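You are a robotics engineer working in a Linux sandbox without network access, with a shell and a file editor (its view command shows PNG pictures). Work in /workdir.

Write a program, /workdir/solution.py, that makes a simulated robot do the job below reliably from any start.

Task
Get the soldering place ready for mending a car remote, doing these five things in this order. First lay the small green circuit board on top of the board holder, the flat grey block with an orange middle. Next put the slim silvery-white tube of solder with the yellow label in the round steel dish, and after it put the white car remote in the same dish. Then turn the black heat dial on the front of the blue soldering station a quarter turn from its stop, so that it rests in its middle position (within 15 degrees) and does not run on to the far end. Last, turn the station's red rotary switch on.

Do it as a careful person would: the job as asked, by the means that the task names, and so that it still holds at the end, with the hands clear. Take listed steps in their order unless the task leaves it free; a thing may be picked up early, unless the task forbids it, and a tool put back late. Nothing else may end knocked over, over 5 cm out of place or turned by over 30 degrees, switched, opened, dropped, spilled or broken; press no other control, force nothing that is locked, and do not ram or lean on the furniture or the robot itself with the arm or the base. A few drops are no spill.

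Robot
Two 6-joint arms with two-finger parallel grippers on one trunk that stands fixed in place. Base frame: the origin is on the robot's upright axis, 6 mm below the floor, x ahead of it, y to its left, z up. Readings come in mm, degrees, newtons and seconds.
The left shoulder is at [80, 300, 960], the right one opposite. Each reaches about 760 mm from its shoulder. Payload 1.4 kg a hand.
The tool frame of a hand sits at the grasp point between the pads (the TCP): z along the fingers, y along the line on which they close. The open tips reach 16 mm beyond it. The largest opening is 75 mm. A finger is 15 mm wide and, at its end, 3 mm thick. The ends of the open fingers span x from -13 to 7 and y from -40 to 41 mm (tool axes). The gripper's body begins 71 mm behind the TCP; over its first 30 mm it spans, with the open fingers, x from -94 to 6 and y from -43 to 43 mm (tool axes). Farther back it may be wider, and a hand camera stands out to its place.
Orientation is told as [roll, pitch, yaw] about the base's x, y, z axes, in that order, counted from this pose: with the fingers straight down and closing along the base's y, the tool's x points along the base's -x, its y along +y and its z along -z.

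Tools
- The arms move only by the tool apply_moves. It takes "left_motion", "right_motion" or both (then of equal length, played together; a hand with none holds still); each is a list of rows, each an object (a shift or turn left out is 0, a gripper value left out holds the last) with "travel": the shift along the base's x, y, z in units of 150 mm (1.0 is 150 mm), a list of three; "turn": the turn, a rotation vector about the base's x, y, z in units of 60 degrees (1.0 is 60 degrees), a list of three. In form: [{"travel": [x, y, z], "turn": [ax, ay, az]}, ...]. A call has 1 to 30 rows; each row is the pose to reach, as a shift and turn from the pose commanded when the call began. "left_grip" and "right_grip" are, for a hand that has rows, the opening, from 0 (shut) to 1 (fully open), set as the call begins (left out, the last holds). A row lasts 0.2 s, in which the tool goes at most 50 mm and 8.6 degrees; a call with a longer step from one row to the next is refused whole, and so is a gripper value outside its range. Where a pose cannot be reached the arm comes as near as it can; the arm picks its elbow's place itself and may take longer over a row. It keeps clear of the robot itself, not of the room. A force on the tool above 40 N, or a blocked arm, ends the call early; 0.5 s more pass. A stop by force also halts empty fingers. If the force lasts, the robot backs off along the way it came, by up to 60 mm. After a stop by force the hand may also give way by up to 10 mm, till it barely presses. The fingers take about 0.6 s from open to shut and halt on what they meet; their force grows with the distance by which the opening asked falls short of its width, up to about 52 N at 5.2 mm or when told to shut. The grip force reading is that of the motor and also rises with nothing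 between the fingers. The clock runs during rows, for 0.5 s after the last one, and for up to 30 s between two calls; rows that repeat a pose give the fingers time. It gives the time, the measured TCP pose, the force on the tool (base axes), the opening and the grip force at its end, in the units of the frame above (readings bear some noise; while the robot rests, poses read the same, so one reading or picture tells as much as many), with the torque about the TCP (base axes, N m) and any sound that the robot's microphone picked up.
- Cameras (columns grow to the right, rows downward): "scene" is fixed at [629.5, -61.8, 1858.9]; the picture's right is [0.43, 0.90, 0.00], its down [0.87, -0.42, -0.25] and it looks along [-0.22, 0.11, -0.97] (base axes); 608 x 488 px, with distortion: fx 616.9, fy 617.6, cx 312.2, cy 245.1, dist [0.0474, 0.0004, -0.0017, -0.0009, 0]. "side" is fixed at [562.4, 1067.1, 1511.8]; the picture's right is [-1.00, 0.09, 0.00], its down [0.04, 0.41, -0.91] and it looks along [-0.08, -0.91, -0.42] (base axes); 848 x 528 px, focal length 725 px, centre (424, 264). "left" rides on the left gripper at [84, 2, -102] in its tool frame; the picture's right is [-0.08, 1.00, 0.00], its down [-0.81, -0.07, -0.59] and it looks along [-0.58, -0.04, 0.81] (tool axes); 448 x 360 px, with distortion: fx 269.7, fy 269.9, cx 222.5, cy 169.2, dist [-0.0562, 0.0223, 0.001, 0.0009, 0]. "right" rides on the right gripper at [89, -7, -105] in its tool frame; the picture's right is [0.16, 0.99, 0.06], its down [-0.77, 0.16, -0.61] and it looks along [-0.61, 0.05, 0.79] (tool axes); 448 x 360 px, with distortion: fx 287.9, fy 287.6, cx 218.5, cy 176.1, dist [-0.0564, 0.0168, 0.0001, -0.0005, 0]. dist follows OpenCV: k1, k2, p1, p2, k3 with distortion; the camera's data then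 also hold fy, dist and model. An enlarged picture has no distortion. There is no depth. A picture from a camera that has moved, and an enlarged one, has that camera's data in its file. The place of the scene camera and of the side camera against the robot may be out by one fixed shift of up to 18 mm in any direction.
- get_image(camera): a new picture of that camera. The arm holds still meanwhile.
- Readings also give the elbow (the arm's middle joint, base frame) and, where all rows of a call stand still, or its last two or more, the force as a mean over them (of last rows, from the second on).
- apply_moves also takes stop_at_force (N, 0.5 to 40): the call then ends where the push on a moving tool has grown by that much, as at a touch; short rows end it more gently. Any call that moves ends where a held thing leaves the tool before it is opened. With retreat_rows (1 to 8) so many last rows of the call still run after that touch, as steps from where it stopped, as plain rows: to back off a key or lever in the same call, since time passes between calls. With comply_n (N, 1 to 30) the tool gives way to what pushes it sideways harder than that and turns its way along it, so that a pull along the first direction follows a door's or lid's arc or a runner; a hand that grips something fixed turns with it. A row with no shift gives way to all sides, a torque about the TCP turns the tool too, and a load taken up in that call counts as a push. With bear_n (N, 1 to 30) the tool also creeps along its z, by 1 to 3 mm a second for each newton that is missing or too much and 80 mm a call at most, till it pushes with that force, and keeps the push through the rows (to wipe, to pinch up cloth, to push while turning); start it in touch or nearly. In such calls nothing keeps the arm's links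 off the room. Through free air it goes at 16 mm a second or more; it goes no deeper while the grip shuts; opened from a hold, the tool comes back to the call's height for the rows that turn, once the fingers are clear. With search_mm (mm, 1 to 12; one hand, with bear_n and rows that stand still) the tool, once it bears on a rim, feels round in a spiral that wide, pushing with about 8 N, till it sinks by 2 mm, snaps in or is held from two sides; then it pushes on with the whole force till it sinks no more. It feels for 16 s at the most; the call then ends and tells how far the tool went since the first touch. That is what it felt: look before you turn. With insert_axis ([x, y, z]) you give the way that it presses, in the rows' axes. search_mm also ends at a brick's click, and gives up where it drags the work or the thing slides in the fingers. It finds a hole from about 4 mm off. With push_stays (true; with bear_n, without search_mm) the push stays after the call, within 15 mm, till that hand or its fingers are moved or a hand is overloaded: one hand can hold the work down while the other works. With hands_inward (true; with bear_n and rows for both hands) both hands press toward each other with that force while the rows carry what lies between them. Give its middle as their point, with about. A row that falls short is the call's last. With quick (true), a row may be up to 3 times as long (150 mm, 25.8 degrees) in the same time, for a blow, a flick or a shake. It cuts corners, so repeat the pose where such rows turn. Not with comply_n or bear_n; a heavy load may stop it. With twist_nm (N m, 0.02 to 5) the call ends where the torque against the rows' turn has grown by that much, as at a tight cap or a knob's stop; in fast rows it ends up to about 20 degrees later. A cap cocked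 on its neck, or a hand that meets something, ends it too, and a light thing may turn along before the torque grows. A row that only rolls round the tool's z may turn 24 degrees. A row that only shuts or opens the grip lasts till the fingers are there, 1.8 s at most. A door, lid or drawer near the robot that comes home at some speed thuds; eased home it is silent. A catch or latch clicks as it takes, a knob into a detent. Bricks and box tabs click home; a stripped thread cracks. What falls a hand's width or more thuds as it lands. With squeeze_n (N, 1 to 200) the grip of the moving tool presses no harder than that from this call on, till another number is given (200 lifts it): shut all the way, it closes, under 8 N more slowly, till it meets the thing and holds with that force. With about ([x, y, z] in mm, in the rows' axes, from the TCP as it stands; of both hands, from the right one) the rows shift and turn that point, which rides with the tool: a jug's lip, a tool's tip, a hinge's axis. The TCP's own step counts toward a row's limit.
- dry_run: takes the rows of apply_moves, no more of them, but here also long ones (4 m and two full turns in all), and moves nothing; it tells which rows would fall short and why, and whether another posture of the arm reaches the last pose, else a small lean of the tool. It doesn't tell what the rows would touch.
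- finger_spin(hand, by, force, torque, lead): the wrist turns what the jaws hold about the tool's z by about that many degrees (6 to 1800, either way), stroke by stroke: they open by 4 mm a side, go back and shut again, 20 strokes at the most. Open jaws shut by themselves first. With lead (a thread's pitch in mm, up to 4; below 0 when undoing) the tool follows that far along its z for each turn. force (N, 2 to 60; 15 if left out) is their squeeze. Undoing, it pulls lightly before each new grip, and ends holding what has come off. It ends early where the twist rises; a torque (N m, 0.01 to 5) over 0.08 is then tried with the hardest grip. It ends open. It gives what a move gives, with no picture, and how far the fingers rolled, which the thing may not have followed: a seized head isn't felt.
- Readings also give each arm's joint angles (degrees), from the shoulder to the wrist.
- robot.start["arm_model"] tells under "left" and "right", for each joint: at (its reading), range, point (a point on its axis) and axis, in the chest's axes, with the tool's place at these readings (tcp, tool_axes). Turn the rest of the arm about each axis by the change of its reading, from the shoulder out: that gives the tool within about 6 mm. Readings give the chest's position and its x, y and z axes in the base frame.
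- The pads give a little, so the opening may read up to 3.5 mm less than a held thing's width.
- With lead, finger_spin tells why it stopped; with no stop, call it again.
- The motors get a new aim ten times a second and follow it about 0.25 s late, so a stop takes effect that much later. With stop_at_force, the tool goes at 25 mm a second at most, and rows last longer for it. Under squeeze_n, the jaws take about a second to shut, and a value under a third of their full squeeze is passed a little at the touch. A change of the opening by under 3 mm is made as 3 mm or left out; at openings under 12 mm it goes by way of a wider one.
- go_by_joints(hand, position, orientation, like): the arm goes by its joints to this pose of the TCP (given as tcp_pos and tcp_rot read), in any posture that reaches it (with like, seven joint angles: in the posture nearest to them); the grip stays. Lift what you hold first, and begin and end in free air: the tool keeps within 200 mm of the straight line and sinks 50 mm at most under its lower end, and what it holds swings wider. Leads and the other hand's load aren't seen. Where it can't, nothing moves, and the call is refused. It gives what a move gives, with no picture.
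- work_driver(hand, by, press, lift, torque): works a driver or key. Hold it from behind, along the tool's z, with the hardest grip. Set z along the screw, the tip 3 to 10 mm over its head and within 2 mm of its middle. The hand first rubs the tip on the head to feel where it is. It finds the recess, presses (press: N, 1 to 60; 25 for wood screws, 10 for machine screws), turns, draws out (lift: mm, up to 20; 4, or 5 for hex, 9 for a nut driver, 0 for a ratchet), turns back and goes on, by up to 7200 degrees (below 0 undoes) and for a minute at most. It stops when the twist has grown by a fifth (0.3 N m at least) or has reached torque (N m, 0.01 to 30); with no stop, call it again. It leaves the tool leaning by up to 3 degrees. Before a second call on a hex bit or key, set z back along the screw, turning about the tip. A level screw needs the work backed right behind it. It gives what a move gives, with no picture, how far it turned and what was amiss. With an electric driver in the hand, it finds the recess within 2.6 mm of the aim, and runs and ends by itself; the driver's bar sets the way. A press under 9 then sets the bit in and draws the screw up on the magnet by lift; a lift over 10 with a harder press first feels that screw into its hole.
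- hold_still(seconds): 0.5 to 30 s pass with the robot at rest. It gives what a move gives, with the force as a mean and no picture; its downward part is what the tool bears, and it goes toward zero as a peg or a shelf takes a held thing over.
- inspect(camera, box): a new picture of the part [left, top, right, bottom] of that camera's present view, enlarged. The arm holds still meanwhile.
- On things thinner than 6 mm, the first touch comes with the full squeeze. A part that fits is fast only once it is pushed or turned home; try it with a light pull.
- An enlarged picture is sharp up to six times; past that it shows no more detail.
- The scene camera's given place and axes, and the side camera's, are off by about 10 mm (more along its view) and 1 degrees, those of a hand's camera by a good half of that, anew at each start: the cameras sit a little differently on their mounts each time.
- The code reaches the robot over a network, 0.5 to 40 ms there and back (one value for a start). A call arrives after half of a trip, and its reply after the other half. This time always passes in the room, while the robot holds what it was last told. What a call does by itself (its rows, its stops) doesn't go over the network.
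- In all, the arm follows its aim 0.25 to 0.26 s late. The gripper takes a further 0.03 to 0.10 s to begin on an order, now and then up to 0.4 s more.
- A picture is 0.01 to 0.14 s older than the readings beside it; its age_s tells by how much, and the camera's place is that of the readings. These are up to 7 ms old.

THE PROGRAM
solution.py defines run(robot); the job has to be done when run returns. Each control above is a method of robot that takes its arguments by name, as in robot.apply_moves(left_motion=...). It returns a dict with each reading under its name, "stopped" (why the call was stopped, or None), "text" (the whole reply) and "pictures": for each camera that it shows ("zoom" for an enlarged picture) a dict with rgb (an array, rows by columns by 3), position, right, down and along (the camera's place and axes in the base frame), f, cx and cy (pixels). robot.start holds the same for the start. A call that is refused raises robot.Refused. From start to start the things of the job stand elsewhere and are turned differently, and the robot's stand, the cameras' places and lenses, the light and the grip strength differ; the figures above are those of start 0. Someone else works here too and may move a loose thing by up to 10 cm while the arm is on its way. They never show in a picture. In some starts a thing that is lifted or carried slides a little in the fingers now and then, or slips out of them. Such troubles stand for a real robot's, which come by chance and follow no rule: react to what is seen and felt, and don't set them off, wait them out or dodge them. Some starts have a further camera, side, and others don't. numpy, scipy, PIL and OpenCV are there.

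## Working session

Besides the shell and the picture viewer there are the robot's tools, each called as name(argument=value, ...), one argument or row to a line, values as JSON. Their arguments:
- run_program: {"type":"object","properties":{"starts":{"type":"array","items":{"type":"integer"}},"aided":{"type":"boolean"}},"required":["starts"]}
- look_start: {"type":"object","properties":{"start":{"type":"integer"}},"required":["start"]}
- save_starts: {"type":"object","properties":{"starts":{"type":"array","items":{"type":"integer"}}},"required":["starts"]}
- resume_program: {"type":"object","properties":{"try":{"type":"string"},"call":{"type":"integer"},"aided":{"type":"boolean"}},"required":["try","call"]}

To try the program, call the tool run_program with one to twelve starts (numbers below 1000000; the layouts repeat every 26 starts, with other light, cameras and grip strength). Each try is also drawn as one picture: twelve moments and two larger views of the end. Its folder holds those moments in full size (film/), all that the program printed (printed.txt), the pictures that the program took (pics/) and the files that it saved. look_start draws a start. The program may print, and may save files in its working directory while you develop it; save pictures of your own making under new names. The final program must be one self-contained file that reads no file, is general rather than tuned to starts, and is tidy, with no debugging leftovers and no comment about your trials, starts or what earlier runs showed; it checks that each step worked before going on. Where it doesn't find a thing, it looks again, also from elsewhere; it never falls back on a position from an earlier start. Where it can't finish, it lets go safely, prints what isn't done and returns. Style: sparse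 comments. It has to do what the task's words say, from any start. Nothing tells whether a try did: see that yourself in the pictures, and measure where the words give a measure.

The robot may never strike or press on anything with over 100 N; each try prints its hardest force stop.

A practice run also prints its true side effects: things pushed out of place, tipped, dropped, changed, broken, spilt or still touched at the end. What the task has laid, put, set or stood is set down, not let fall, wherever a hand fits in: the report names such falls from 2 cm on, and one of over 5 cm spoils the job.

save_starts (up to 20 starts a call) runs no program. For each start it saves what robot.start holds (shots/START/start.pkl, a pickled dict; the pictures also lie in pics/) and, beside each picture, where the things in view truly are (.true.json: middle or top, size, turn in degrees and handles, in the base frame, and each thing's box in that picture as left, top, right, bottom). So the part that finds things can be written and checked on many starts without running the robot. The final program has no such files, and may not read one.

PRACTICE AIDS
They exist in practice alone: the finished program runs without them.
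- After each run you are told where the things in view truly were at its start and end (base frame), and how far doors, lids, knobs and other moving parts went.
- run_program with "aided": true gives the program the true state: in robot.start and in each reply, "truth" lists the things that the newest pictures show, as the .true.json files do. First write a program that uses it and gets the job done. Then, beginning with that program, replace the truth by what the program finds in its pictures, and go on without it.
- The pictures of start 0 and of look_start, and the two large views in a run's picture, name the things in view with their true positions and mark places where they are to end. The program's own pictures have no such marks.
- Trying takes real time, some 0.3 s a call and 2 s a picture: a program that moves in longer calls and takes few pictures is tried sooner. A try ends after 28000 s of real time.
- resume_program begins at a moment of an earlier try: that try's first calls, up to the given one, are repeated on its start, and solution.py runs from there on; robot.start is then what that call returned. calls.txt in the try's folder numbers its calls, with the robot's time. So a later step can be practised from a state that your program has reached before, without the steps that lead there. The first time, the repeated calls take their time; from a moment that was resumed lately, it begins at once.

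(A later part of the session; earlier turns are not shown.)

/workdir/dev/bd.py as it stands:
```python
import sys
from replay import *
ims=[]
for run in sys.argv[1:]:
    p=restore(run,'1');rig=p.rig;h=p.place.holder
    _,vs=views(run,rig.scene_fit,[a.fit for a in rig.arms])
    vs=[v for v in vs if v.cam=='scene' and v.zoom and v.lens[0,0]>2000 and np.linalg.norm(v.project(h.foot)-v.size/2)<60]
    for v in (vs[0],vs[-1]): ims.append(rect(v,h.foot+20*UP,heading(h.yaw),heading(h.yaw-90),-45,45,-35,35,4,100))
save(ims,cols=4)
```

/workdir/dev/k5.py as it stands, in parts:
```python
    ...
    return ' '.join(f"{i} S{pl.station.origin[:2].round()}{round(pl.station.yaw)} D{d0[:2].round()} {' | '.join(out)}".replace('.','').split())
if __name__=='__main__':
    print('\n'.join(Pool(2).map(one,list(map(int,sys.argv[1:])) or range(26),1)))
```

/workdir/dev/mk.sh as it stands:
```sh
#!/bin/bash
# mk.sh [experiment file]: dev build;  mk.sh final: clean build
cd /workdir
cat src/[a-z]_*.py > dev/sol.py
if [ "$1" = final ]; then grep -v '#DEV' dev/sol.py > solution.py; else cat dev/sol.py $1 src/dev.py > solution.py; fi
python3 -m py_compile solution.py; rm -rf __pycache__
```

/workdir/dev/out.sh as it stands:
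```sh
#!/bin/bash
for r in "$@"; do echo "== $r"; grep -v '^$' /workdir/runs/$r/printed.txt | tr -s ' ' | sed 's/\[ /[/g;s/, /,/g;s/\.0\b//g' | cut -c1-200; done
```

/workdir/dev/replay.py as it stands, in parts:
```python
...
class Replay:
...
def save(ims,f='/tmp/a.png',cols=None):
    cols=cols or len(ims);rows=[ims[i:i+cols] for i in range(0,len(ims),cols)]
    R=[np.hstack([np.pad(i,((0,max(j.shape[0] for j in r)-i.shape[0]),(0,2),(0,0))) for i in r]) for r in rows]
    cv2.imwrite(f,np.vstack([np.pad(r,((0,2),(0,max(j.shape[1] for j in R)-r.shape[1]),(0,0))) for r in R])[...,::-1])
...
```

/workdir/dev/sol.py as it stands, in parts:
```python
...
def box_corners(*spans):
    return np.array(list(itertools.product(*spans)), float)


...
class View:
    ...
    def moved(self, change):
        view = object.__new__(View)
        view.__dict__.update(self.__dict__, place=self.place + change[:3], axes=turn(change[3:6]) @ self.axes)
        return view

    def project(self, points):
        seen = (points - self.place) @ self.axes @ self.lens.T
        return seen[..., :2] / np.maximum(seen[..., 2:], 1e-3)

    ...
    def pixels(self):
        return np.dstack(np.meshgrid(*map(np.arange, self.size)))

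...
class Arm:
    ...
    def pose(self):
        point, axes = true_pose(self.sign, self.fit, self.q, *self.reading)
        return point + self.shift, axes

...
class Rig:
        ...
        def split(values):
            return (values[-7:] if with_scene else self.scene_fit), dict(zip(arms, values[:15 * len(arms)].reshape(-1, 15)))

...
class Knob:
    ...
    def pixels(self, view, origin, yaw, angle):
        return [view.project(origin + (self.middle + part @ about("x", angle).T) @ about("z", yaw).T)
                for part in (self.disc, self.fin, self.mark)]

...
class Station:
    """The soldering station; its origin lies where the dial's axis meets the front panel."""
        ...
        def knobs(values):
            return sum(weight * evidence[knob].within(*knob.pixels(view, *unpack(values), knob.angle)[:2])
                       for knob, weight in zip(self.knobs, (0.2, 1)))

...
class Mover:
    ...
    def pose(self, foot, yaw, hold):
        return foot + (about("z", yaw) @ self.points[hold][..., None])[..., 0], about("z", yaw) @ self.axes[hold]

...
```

View /tmp/a.png

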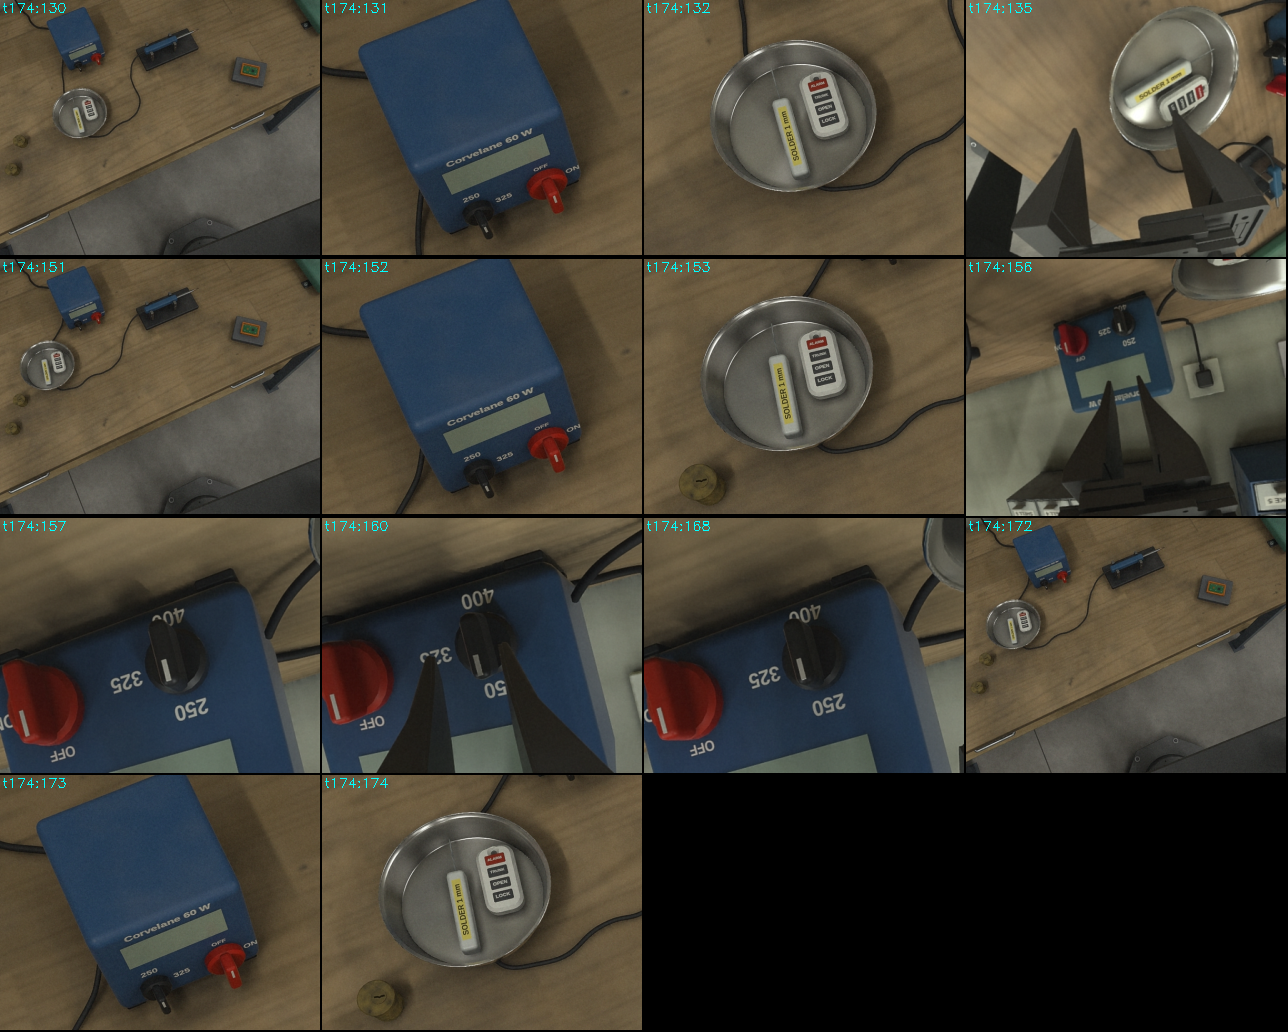

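```bash
cd /workdir/dev; cat replay.py sights.py; cat sight2.py | head -30
```

```text
import pickle,numpy as np,io,contextlib
from sol import *
np.set_printoptions(suppress=True,linewidth=200,precision=2)
class Replay:
    Refused=KeyError
    def __init__(s,run):
        s.log=pickle.load(open(f'/workdir/runs/{run}/log.pkl','rb'));s.start=s.log[0][2];s.i=0
    def __getattr__(s,name):
        def call(**kw):
            s.i+=1
            if s.log[s.i][0]!=name: raise RuntimeError(f'replay diverged at {s.i}: {name} vs {s.log[s.i][0]}')
            return s.log[s.i][2]
        return call
def views(run,scene_fit,fits):
    """every picture of a run with its calibrated camera"""
    r=Replay(run);rig=Rig(r);rig.scene_fit=scene_fit
    for a,f in zip(rig.arms,fits): a.fit=f
    out=[]
    for i,(n,kw,o) in enumerate(r.log):
        if 'left_tcp_pos' in o:
            for a in rig.arms: a.read(o)
        if n in('get_image','inspect'):
            c=kw['camera'];v=View(list(o['pictures'].values())[0])
            if c=='scene': v=v.moved(scene_fit)
            elif c!='side': v=rig.mounted(rig.arms[c=='right'],v)
            v.cam=c;v.i=i;v.zoom=n=='inspect';v.poses=[a.pose() for a in rig.arms];v.gaps=[a.gap for a in rig.arms];v.truth={t['name']:t for t in o.get('truth') or []}
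            out.append(v)
    return rig,out
def rect(v,o,ex,ey,x0,x1,y0,y1,s,step=10):
    H=v.lens@v.axes.T@np.c_[ex/s,ey/s,o+x0*ex+y0*ey-v.place]
    im=cv2.warpPerspective(v.rgb,H,(int((x1-x0)*s),int((y1-y0)*s)),flags=cv2.INTER_LINEAR|cv2.WARP_INVERSE_MAP)
    im=np.clip(im*1.7,0,255).astype(np.uint8);g=im.copy()
    for x in range(int(np.ceil(x0/step))*step,x1,step):
        cv2.line(g,(int((x-x0)*s),0),(int((x-x0)*s),9999),(255,255,0) if x else (255,0,0));cv2.putText(im,str(x),(int((x-x0)*s),10),0,.33,(255,255,255))
    for y in range(int(np.ceil(y0/step))*step,y1,step):
        cv2.line(g,(0,int((y-y0)*s)),(9999,int((y-y0)*s)),(255,255,0) if y else (255,0,0));cv2.putText(im,str(y),(0,int((y-y0)*s)),0,.33,(255,255,255))
    return cv2.addWeighted(im,.75,g,.25,0)
def save(ims,f='/tmp/a.png',cols=None):
    cols=cols or len(ims);rows=[ims[i:i+cols] for i in range(0,len(ims),cols)]
    R=[np.hstack([np.pad(i,((0,max(j.shape[0] for j in r)-i.shape[0]),(0,2),(0,0))) for i in r]) for r in rows]
    cv2.imwrite(f,np.vstack([np.pad(r,((0,2),(0,max(j.shape[1] for j in R)-r.shape[1]),(0,0))) for r in R])[...,::-1])
def restore(run,tag):
    import sol
    class U(pickle.Unpickler):
        def persistent_load(s,n): return None if n=='ROBOT' else getattr(sol,n)
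    return U(open(f'/workdir/runs/{run}/ckpt_{tag}.pkl','rb')).load()
import sys,copy
from replay import *
import sol
for run_ in sys.argv[1:]:
    out=[];orig=Station.sight
    def rec(s,view,knob,reach):
        out.append((copy.deepcopy(s),view,s.knobs.index(knob),reach,r.i)); return orig(s,view,knob,reach)
    Station.sight=rec; sol.checkpoint=lambda *a:None
    r=Replay(run_);r.truth={}
    with contextlib.redirect_stdout(io.StringIO()):
        try: sol.run(r)
        except Exception as e: print(e,file=sys.stderr)
    Station.sight=orig
    pickle.dump(out,open(f'/workdir/data/sights_{run_}.pkl','wb'));print(run_,len(out))
import sys,glob
from replay import *
ims=[]
for f in sorted(glob.glob('/workdir/data/sights_*.pkl')):
    if sys.argv[1:] and not any(a in f for a in sys.argv[1:]): continue
    for st,view,k,reach,i in pickle.load(open(f,'rb')):
        if k: continue
        knob=st.knobs[k]
        ray=unit((st.point(knob.middle-[24,0,0])-view.place)@about('z',st.yaw))
        print(f[-7:-4],i,'facing',ray[0].round(2),end=' ')
        r=st.sight(view,knob,reach)
        v=np.diff(st.evidence(view)[knob].sums,axis=1)[:,:-1]
        im=np.hstack([np.clip(view.rgb*1.6,0,255),np.repeat((127+127*v)[...,None],3,2)]).astype(np.uint8)
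        im=cv2.resize(im,(380,150),interpolation=cv2.INTER_AREA);cv2.putText(im,f'{f[-7:-4]}:{i}',(2,12),0,.45,(0,255,255));ims.append(im)
save(ims[::2],cols=4)
```

```bash
cd /workdir/dev; cat > sights.py <<'E'
import sys,copy
from replay import *
import sol
def one(run_):
    out=[];orig=Station.sight
    def rec(s,view,knob,reach,anew):
        arm=sys._getframe(1).f_locals['arm'];res=orig(s,view,knob,reach,anew)
        v=view.moved(np.zeros(6));v.tone=v.tone.astype(np.float16)
        out.append(dict(st=copy.deepcopy(s),view=v,k=s.knobs.index(knob),reach=reach,i=r.i,pose=arm.pose(),gap=arm.gap,res=res,fit=arm.fit,shift=arm.shift)); return res
    Station.sight=rec; sol.checkpoint=lambda *a:None
    r=Replay(run_);r.truth={}
    with contextlib.redirect_stdout(io.StringIO()):
        try: sol.run(r)
        except Exception as e: print(e,file=sys.stderr)
    Station.sight=orig
    pickle.dump(out,open(f'/workdir/data/sg_{run_}.pkl','wb'));print(run_,len(out))
if __name__=='__main__':
    from multiprocessing import Pool
    Pool(2).map(one,sys.argv[1:],1)
E
rm ../data/sights_*; python3 sights.py 025_start174 025_start175; cat > ov.py <<'E'
import sys
from replay import *
ims=[]
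for a in sys.argv[1:]:
    run,ids=a.split(':');D=pickle.load(open(f'/workdir/data/sg_{run}.pkl','rb'))
    for j in map(int,ids.split(',')):
        d=D[j];v,st=d['view'],d['st'];im=np.clip(v.rgb*2.2,0,255).astype(np.uint8);o=st.origin+(d['res'][0] if d['res'] else 0)
        for kn in st.knobs:
            for p in kn.pixels(v,o,st.yaw,kn.angle): cv2.polylines(im,[cv2.convexHull(p.astype(np.int32))],1,(0,255,0))
        p,ax=d['pose']
        for s in(-1,1): cv2.polylines(im,[cv2.convexHull(v.project(p+box_corners([-7,6],[s*d['gap']/2,s*(d['gap']/2+3)],[16])@ax.T).astype(np.int32))],1,(255,255,0))
        print(d['i'],d['gap'],d['fit'].round(1),d['shift'].round(1));ims.append(cv2.resize(im,(600,600*im.shape[0]//im.shape[1]),interpolation=cv2.INTER_AREA))
save(ims,cols=2)
E
python3 ov.py 025_start174:0,1
```

```text
025_start175 19
025_start174 20
157 19.5 [-3.1  0.3 -2.2  5.7 -3.9  3.3  0.2  0.6  1.4  4.5  1.9 -6.9  0.  -0.3  0. ] [-2.  -2.   0.3]
160 19.5 [-3.1  0.3 -2.2  5.7 -3.9  3.3  0.2  0.6  1.4  4.5  1.9 -6.9  0.  -0.3  0. ] [-1.9 -5.  -2.1]
```

View /tmp/a.png

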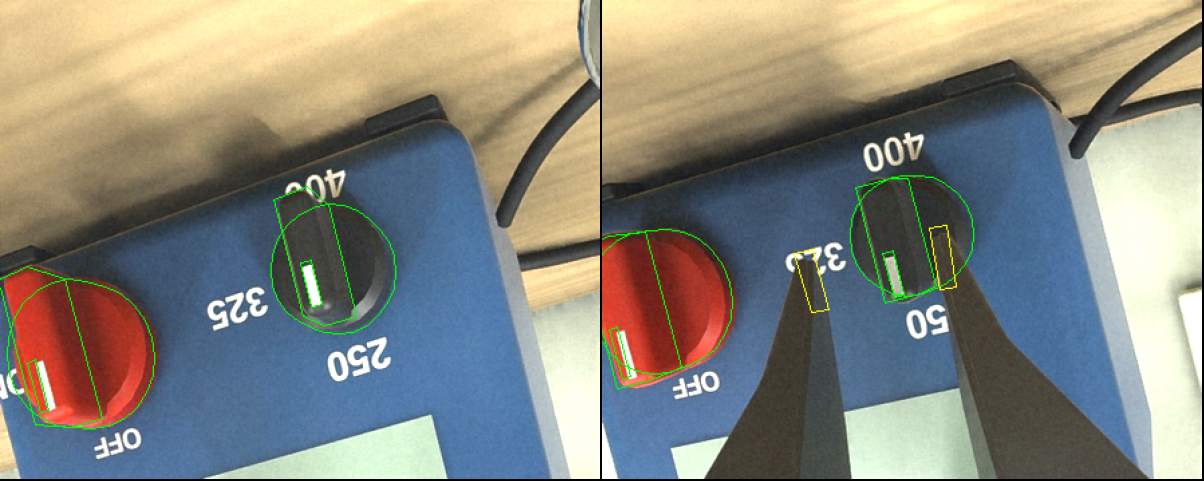

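```bash
cd /workdir; dev/out.sh 025_start175 | sed -n '/^scene/,/checkpoint 1/p' | cut -c1-130; cd dev; python3 - <<'E'
import pickle
log=pickle.load(open('/workdir/runs/025_start175/log.pkl','rb'))
for k,(n,kw,o) in enumerate(log[60:90],60):
    T={t['name']:t for t in o.get('truth') or []}
    if n=='apply_moves': print(k,o['right_tcp_pos'],o['right_wrist_force'],[(t['centre'],t['yaw'],t['tilt']) for n,t in T.items() if n=='remote circuit board'])
print([t['size'] for n,t in T.items() if 'board' in n])
E
python3 bd.py 025_start175 025_start160
```

```text
scene [-5.9 4.9 1.7 -0.3 0.8 0.1 8.1] 2
checkpoint 0 47
plan circuit board right cost 17 z [0.67 0. -0.74] None
 confirm circuit board 0.96 [0.6 -0.7 0. ] -0.3
 shut 25 [0.7 -0.6 -0.9]
 carry cost 12
 strayed [-0.21 1.8 -2.42 1.63 0.4 0.44]
 confirm board holder 0.97 [1.3 -2.3 0. ] -0.3
 set down [-0.1 -0.1 -3.3] 25
 rubbed [-0.7 0.4 2.2]
 fit circuit board 0.99 [591.62 -283.08 922.14] 120.87 [44. 26.] [2.3 -2.7 -11.5]
 fit circuit board 0.98 [590.61 -280.84 927.14] -59.1 [44. 26.] [-1. 2.2 5. ]
checkpoint 1 79
60 [589.9, -173.3, 953.9] [0.0, 0.1, -2.8] [([596.0, -178.0, 929.0], -4.0, 1)]
61 [592.1, -270.2, 986.4] [-8.8, -2.5, -2.5] [([594.0, -276.0, 964.0], -58.0, 1)]
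63 [592.5, -271.3, 986.3] [6.5, 0.9, 2.2] [([593.0, -276.0, 963.0], -59.0, 1)]
65 [594.6, -275.2, 962.6] [7.7, 3.1, 2.3] [([597.0, -281.0, 940.0], -59.0, 0)]
66 [595.1, -275.7, 954.7] [5.7, 1.4, 1.1] [([598.0, -282.0, 932.0], -59.0, 0)]
67 [594.6, -276.2, 954.2] [0.3, 0.4, -2.3] [([597.0, -282.0, 930.0], -59.0, 4)]
68 [594.0, -276.2, 992.6] [9.1, 4.0, 3.8] [([597.0, -282.0, 930.0], -59.0, 4)]
69 [594.3, -273.6, 964.0] [-13.7, -4.6, -4.7] [([597.0, -282.0, 930.0], -59.0, 4)]
70 [594.9, -276.1, 955.1] [6.1, 2.5, 3.2] [([597.0, -282.0, 930.0], -59.0, 4)]
71 [594.5, -275.2, 953.7] [0.6, 0.9, 5.4] [([597.0, -282.0, 930.0], -59.0, 4)]
72 [594.5, -274.7, 954.7] [-9.9, -2.7, -3.4] [([597.0, -282.0, 930.0], -59.0, 4)]
73 [591.7, -275.6, 1009.1] [4.0, 1.1, 1.2] [([597.0, -282.0, 930.0], -59.0, 4)]
74 [317.0, -252.5, 1049.5] [2.9, 1.4, 1.7] [([597.0, -282.0, 930.0], -59.0, 4)]
75 [217.4, -502.1, 1046.8] [-0.4, 0.6, -0.5] [([597.0, -282.0, 930.0], -59.0, 4)]
83 [217.4, -502.1, 1046.8] [-0.6, 0.1, 0.2] [([597.0, -282.0, 930.0], -59.0, 4)]
84 [217.4, -502.1, 1046.8] [-0.8, -0.1, -0.2] [([597.0, -282.0, 930.0], -59.0, 4)]
86 [217.4, -502.1, 1046.8] [-0.8, 0.3, 0.6] [([597.0, -282.0, 930.0], -59.0, 4)]
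87 [217.4, -502.1, 1046.8] [-0.6, 0.4, 0.0] [([597.0, -282.0, 930.0], -59.0, 4)]
88 [217.4, -502.1, 1046.8] [0.3, -0.1, -0.3] [([597.0, -282.0, 930.0], -59.0, 4)]
89 [217.4, -502.1, 1046.8] [0.0, -0.2, 0.7] [([597.0, -282.0, 930.0], -59.0, 4)]
[[44.0, 26.0, 3.0], [95.0, 79.0, 22.0]]
```

View /tmp/a.png

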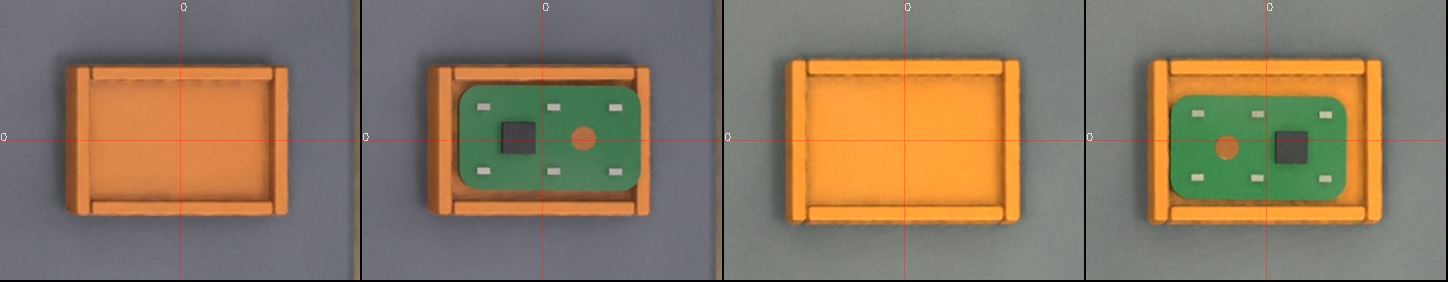

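```bash
cd /workdir; grep checkpoint runs/025_start160/printed.txt; echo 'def experiment(robot): robot.hold_still(seconds=0.5)' > dev/e0.py; dev/mk.sh dev/e0.py; grep -h -B2 -A3 'held thing left' runs/02[015]*/printed.txt | grep -v '^$' | cut -c1-110 | grep -B3 -A3 -E 'shut|carry' | head -40
```

```text
checkpoint 0 45
checkpoint 1 77
checkpoint 2 104
checkpoint 3 128
checkpoint 4 179
checkpoint 5 211
checkpoint 6 232
   shut 31.5 [ 0.7 -0.1 -1.2]
   carry cost 9.0
  !! 164 stopped in row 7 (left hand): the held thing left the tool; the commanded pose is now the 
   carry cost 4.0
   carry cost 4.0
   fit car remote 0.96 [471.4  129.29 904.18] 116.19 [65. 34.] [49.1 16.9  0. ]
--
      settle [-1.1 -2.2 -3.8]
```

```bash
cd /workdir && wc -l src/*.py && cat dev/mk.sh && cat dev/ed.py
```

```text
  325 src/a_core.py
  102 src/b_room.py
  197 src/c_arm.py
  181 src/d_rig.py
   39 src/dev.py
  371 src/e_vision.py
  377 src/f_place.py
  257 src/g_knobs.py
   30 src/h_run.py
 1879 total
#!/bin/bash
# mk.sh [experiment file]: dev build;  mk.sh final: clean build
cd /workdir
cat src/[a-z]_*.py > dev/sol.py
if [ "$1" = final ]; then grep -v '#DEV' dev/sol.py > solution.py; else cat dev/sol.py $1 src/dev.py > solution.py; fi
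python3 -m py_compile solution.py; rm -rf __pycache__
def sub(f,a,b):
    s=open(f).read();assert s.count(a)==1,(f,a,s.count(a));open(f,'w').write(s.replace(a,b))
def cut(f,a,b,new):
    s=open(f).read();i=s.index(a);j=s.index(b,i) if b else len(s);open(f,'w').write(s[:i]+new+s[j:])
A,B,C,D,E,F,G,H=['/workdir/src/'+n+'.py' for n in 'a_core b_room c_arm d_rig e_vision f_place g_knobs h_run'.split()]
```

```bash
cd /workdir && cat src/g_knobs.py
```

```text
# ---------------------------------------------------------------- working the knobs

NEAR_PANEL = [Station.name, Dish.name, Tube.name, Remote.name, "leads"]


def crowding(clear):
    return np.where(clear < 0, 1e4, 0.5 * np.maximum(11 - clear, 0) ** 2 + 30 * np.maximum(3 - clear, 0))


class Stroke:
    """The directions from which an arm can pinch a knob's fin while that goes through some angles and places.

    With an even quarter the fingers lie on the fin's faces, with an odd one on its ends.
    """

    HEADS, PITCHES = np.meshgrid(np.arange(-40, 41, 5.0), np.arange(10.5, 49, 1.5), indexing="ij")
    SWAY = np.add.outer([2.0, 0, 2], [1.5, 0.5, 0, 0.5, 1.5])
    BACK, TILTS = 19.0, ((12, 34), (10, 28))

    def __init__(self, place, arm, knob, quarter, angles, offsets, unfinished):
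        station = place.station
        self.arm, self.knob, self.dish, self.ends = arm, knob, place.dish, quarter % 2
        self.span = (knob.thickness, knob.length)[self.ends]
        self.opening = self.span + (12, 17)[self.ends]
        self.unfinished, self.way = unfinished, offsets[-1] - offsets[0]
        self.kind, self.pulls = (knob, arm, quarter, bool(self.way.any())), self.way[0] < 0
        self.sway = self.SWAY * (1e4 if self.way.any() else 1)
        fin = about("x", angles - 90 * quarter)[:, None, None]
        z = hand_axes(self.HEADS, 90 - self.PITCHES)[..., 2] + 0 * fin[..., 2]
        y = unit(unit(fin[..., 1] - z * np.sum(z * fin[..., 1], -1, keepdims=True)) + unit(np.cross(fin[..., 2], z)))
        x = np.cross(y, z)
        lead = (self.span / 2 + 2) * np.abs(y[..., :1]) + 6.5 * np.abs(x[..., :1])
        middle, deepest = ((4.5, 12.0), (9.0, 18.5))[self.ends]
        local = knob.middle + [middle - Knob.FRONT, 0, 0] + z * ((deepest - middle - lead) / z[..., :1] - TIP) + x
        self.points = station.point(local) + offsets[:, None, None]
        self.axes = about("z", station.yaw) @ np.stack([x, y, z], -1)
        tilt, rake = np.degrees(np.arcsin([np.abs(y[..., 0]), -x[..., 0]]))
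        tilt[0] += 8 * (not self.ends)
        easy_tilt, most_tilt = (6, 14.5) if self.pulls else self.TILTS[self.ends]
        self.usable = (tilt < most_tilt) & (rake > -25) & (rake < 43 - 18 * np.abs(x[..., 1]))
        self.usable &= arm.reaches(self.points, self.axes, 1, 2)
        points, axes = self.points[self.usable], self.axes[self.usable]
        middles, radii = arm.balls(points, axes, self.opening)
        middles, self.radii = middles[:, radii > 6], np.tile(radii[radii > 6], 2)
        self.middles = np.concatenate([middles, middles - self.BACK * axes[:, None, :, 2]], 1)
        above = self.middles[..., 2] - place.room.bench - self.radii
        clear = np.minimum(place.room.distance(self.middles, ["bench", *NEAR_PANEL]) - self.radii, 2.5 * above + 2)
        stretch = np.maximum(14 - inverse(arm.sign, points, axes)[1], 0)
        self.costs = (40 + 35 * self.pulls) * (np.maximum(tilt - easy_tilt, 0) / (most_tilt - easy_tilt)) ** 3 + 1e4 * ~self.usable
        self.costs += 0.05 * self.ends * np.maximum(np.abs(rake) - 10, 0) ** 2
        self.costs[self.usable] += crowding(clear.min(1)) + 0.15 * stretch ** 2 + 2.5 * np.maximum(stretch - 7, 0) ** 2

    def totals(self, dish_foot):
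        """The least cost of getting to each step in each direction."""
        off = self.middles - dish_foot
        clear = block_distance(np.hypot(off[..., 0], off[..., 1]) - self.dish.size[0] / 2, off[..., 2] - self.dish.height)
        totals = self.costs.copy()
        totals[self.usable] += crowding((clear - self.radii).min(1) - 1)
        for step in range(1, len(totals)):
            totals[step] += ndimage.grey_erosion(totals[step - 1], structure=-self.sway, mode="nearest")
        return totals + self.unfinished[:, None, None]

    def cost(self, dish_foot):
        return self.totals(dish_foot).min()

    def poses(self):
        totals = self.totals(self.dish.foot)
        steps = [np.unravel_index(totals.argmin(), totals.shape)]
        while steps[0][0]:
            step, head, pitch = steps[0]
            near = np.pad(totals[step - 1], ((1, 1), (2, 2)), constant_values=np.inf)[head:head + 3, pitch:pitch + 5]
            row, column = np.unravel_index((near + self.sway).argmin(), near.shape)
            steps.insert(0, (step - 1, head + row - 1, pitch + column - 2))
        print('   stroke', self.arm.side, self.knob.name, 'ends' * self.ends, totals.min().round(), [(int(self.HEADS[s[1:]]), int(self.PITCHES[s[1:]])) for s in steps])  #DEV
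        return [(self.points[step], self.axes[step]) for step in steps]


class Panel:
    """Turns the knobs. Where the hand does not fit in or reach, it first shifts the dish or draws the station nearer."""

    ON, LIMIT, KEEP_DISH, KEEP_STATION, SLEW = 90.0, 2000.0, 42.0, 32.0, 0.003

    def __init__(self, place):
        self.place, self.rig, self.station, self.dish = place, place.rig, place.station, place.dish
        self.displaced = {self.dish: np.zeros(3), self.station: np.zeros(3)}
        self.mover = Mover(place, place.dish)
        self.failures, self.turned = Counter(), 0.0

    def feasible(self, strokes):
        return [stroke for stroke in strokes if stroke.cost(np.zeros(3)) < self.LIMIT]

    def turns(self, knob, offset):
        """Strokes that take a knob over the hump between two detents; the nearer to the next one, the better."""
        strokes = []
        for (quarter, head_start), arm in itertools.product([(0, 8), (1, 0), (1, -9), (2, 8)], self.rig.arms):
            angles = np.linspace(knob.angle + head_start * np.sign(self.ON - knob.angle), self.ON, 11)
            short = np.abs(angles - self.ON) + min(head_start, 0)
            unfinished = np.where(short < 0.42 * abs(self.ON - knob.angle), 0.04 * short ** 2 - min(head_start, 0), 1e4)
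            unfinished += (80 + unfinished) * self.failures[knob, arm, quarter, False]
            if abs(angles[0] - 90 * quarter) < 110:
                strokes.append(Stroke(self.place, arm, knob, quarter, angles, offset[None], unfinished))
        return self.feasible(strokes)

    def drags(self, offset):
        strokes, offsets = [], np.linspace(0, 1, 4)[:, None] * offset
        for knob, quarter, arm in itertools.product(self.station.knobs, range(-1, 3), self.rig.arms):
            already_set = knob is self.station.dial and knob.angle > 45
            lever = self.station.point(knob.middle - [Knob.FRONT, 0, 0]) - self.station.point(Station.BODY.mean(0))
            askew = self.turned + self.SLEW * np.cross(lever, offset)[2]
            unfinished = np.r_[[1e4] * 3, 20 * already_set + 0.3 * askew ** 2 + 35 * self.failures[knob, arm, quarter, True] ** 2]
            if abs(knob.angle - 90 * quarter) < 110:
                strokes.append(Stroke(self.place, arm, knob, quarter, np.full(4, knob.angle), offsets, unfinished))
        return self.feasible(strokes)

    def plan_room(self):
        """The cheapest offsets of dish and station with which the knobs can be turned."""
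        knobs = [knob for knob in self.station.knobs if knob.angle != self.ON]
        lengths, angles = np.r_[[[0, 0]], box_corners([20, 38, 60, 80, 100, 130], range(0, 360, 30))].T
        shifts = lengths[:, None] * heading(angles)
        must_return = np.linalg.norm(shifts + self.displaced[self.dish], axis=1) > self.KEEP_DISH - 3
        efforts = np.r_[0, (35 + 0.4 * lengths + 90 * must_return + 0.3 * self.mover.shift_costs(shifts).min((0, 2)))[1:]]
        best = self.LIMIT, None, None
        for distance, aside in [(0, 0), *itertools.product(range(20, 101, 10), (-15, 10))]:
            pull, effort = -distance * heading(aside), (45 + 1.2 * distance) * (distance > 0)
            if effort > best[0]:
                break
            if distance and self.place.room.distance(self.station.hull() + pull, ["bench", *NEAR_PANEL]).min() < 8:
                continue
            groups = [self.turns(knob, pull) for knob in knobs] + ([self.drags(pull)] if distance else [])
            floors = [min((stroke.cost(np.zeros(3)) for stroke in group), default=np.inf) for group in groups]
            apart = self.place.aside(self.station, self.dish.foot + shifts - pull) - self.dish.size[0] / 2
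            for k in np.argsort(efforts):
                total = effort + efforts[k] + sum(floors) + crowding(apart[k] - 8) * (distance + k > 0)
                for group, floor in zip(groups, floors):
                    if total < best[0]:
                        total += min(stroke.cost(self.dish.foot + shifts[k]) for stroke in group) - floor
                if total < best[0]:
                    best = total, shifts[k], pull
        print('room', *[v is not None and np.round(v) for v in best])  #DEV
        if best[1] is None:
            raise Trouble("no hand can get at the station's knobs")
        return best[1:]

    def track(self, action, *arguments):
        """Runs an action and notes how far it has displaced dish and station."""
        before, yaw = {thing: thing.hull().mean(0) for thing in self.displaced}, self.station.yaw
        action(*arguments)
        if self.dish not in self.place.survey(self.dish, self.station):
            self.place.seek(self.dish)
        self.turned += self.station.yaw - yaw
        for thing in self.displaced:
            self.displaced[thing] += (thing.hull().mean(0) - before[thing]) * [1, 1, 0]
        print('   displaced', *[v[:2].round() for v in self.displaced.values()], self.station.origin.round(), round(self.station.yaw), [(t['now'], t['pivot'], round(bearing(t['axis']))) for n, t in self.rig.robot.truth.items() if n.endswith(('heat dial', 'station switch'))])  #DEV

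    def aim(self, arm, knob, reach=12, anew=True):
        """Corrects the arm's calibration by where its camera sees a knob and, if asked, reads the knob's angle anew."""
        view = self.rig.hand_view(arm, self.station.point(knob.middle - [Knob.FRONT / 2, 0, 0]), 45)
        found = self.station.sight(view, knob, reach, anew)
        if found is not None:
            arm.shift, angle = arm.shift - found[0], found[1]
            knob.angle = 90.0 * round(angle / 90) if abs(wrap(angle, 90)) < 11 else angle
        return found is not None

    def pinch(self, stroke, point, axes):
        """Brings the fingers onto the fin from above and shuts them; False if they do not hold it."""
        arm, knob, angle, inward = stroke.arm, stroke.knob, stroke.knob.angle, axes[:, 2]
        self.rig.placed_view(arm)
        before = point - Stroke.BACK * inward
        if not (self.aim(arm, knob) and abs(knob.angle - angle) < 15 and arm.glide((before + 20 * UP, axes), step=8)):
            return False
        for _ in range(3):
            if not (arm.glide((before, axes), step=6) and self.aim(arm, knob, 8, False)):
                break
            arm.settle(before)
            if not arm.glide((point, axes), step=3) or (point - arm.pose()[0]) @ inward > 7:
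                break
            if stroke.ends:
                self.aim(arm, knob, 3, False)
                arm.settle(point + axes[:, 1] * ((arm.pose()[0] - point) @ axes[:, 1]), 1.2)
            if arm.q[2] > arm.STRETCHED:
                arm.relax()
            print('   at', ((arm.pose()[0] - point) @ axes).round(1), 'j3', arm.q[2])  #DEV
            if abs((arm.pose()[0] - point) @ axes[:, 0]) > 6:
                continue
            arm.grip(0, 7, squeeze_n=200 if stroke.ends or stroke.pulls else 35)
            print('   pinched', arm.gap, ((arm.pose()[0] - point) @ axes).round(1))  #DEV
            if arm.adrift or arm.gap < stroke.span + 6.5 or stroke.ends:
                return not arm.adrift and arm.gap > stroke.span - 5
            arm.grip(stroke.opening)
            point = point - 3 * inward
        print('   no pinch', ((arm.pose()[0] - point) @ axes).round(1))  #DEV
        return False

    def work(self, strokes):
        """Runs the best of some strokes and reads the knob's angle after it."""
        stroke = min(strokes, key=lambda stroke: stroke.cost(self.dish.foot), default=None)
        if stroke is None or stroke.cost(self.dish.foot) > self.LIMIT:
            return
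        arm, knob, ((point, axes), *poses) = stroke.arm, stroke.knob, stroke.poses()
        self.failures[stroke.kind] += 1
        if not arm.travel(self.place.room, point - 30 * axes[:, 2] + 40 * UP, axes, gap=stroke.opening):
            return
        if self.pinch(stroke, point, axes):
            start = arm.pose()[0]
            if not stroke.way.any():
                if stroke.ends:  # jaws that slipped off the ends and shut would throw the knob a detent too far
                    arm.grip(arm.gap - 4.5)
                arm.glide(*poses, step=6)
            elif arm.haul(stroke.way, 3.5 * stroke.pulls):
                self.station.origin = self.station.origin + (arm.pose()[0] - start) * [1, 1, 0]
                self.failures[stroke.kind] -= np.linalg.norm(arm.pose()[0] - start) > 10
            print('   worked', arm.gap, (arm.pose()[0] - poses[-1][0]).round(1), turn_between(poses[-1][1], arm.pose()[1]).round(1))  #DEV
        arm.relax()
        arm.grip(stroke.opening + 4)
        point, axes = arm.pose()
        arm.glide((point - Stroke.BACK * axes[:, 2], axes), (point - 30 * axes[:, 2] + 30 * UP, axes), step=8)
        arm.grip(FULL_GAP)
        self.aim(arm, knob)

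    def turn_on(self, knob):
        """Brings a knob to a quarter turn from its stop."""
        self.track(self.place.park)
        for tries_left in range(10, -1, -1):
            if knob.angle == self.ON:
                return
            if not tries_left:
                raise Trouble(f"the {knob.name} does not turn")
            shift, pull = self.plan_room()
            if shift.any():
                self.track(self.mover.shift, shift)
            else:
                self.track(self.work, self.drags(pull) if pull.any() else self.turns(knob, pull))

    def tidy(self):
        """Puts back what had to be moved far."""
        for _ in range(4):
            if np.linalg.norm(self.displaced[self.station]) > self.KEEP_STATION:
                ways = (self.drags(-share * self.displaced[self.station]) for share in (1.0, 0.85, 0.7, 0.5))
                self.track(self.work, next((strokes for strokes in ways if any(
                    stroke.cost(self.dish.foot) < 200 for stroke in strokes)), []))
        for _ in range(4):
            if np.linalg.norm(self.displaced[self.dish]) > self.KEEP_DISH:
                ways = box_corners(*[range(-24, 25, 8)] * 2, [0])
                costs = self.mover.shift_costs(ways - self.displaced[self.dish]).min((0, 2)) + 2 * np.linalg.norm(ways, axis=1)
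                self.track(self.mover.shift, ways[costs.argmin()] - self.displaced[self.dish])
        for thing, offset in self.displaced.items():
            if np.linalg.norm(offset) > 48:
                raise Trouble(f"the {thing.name} is not back in its place")

    def finish(self):
        """Tidies up; pushing the station back by a knob must not have turned that."""
        self.tidy()
        for knob in self.station.knobs:
            if knob.angle != self.ON:
                self.turn_on(knob)
                self.tidy()
```

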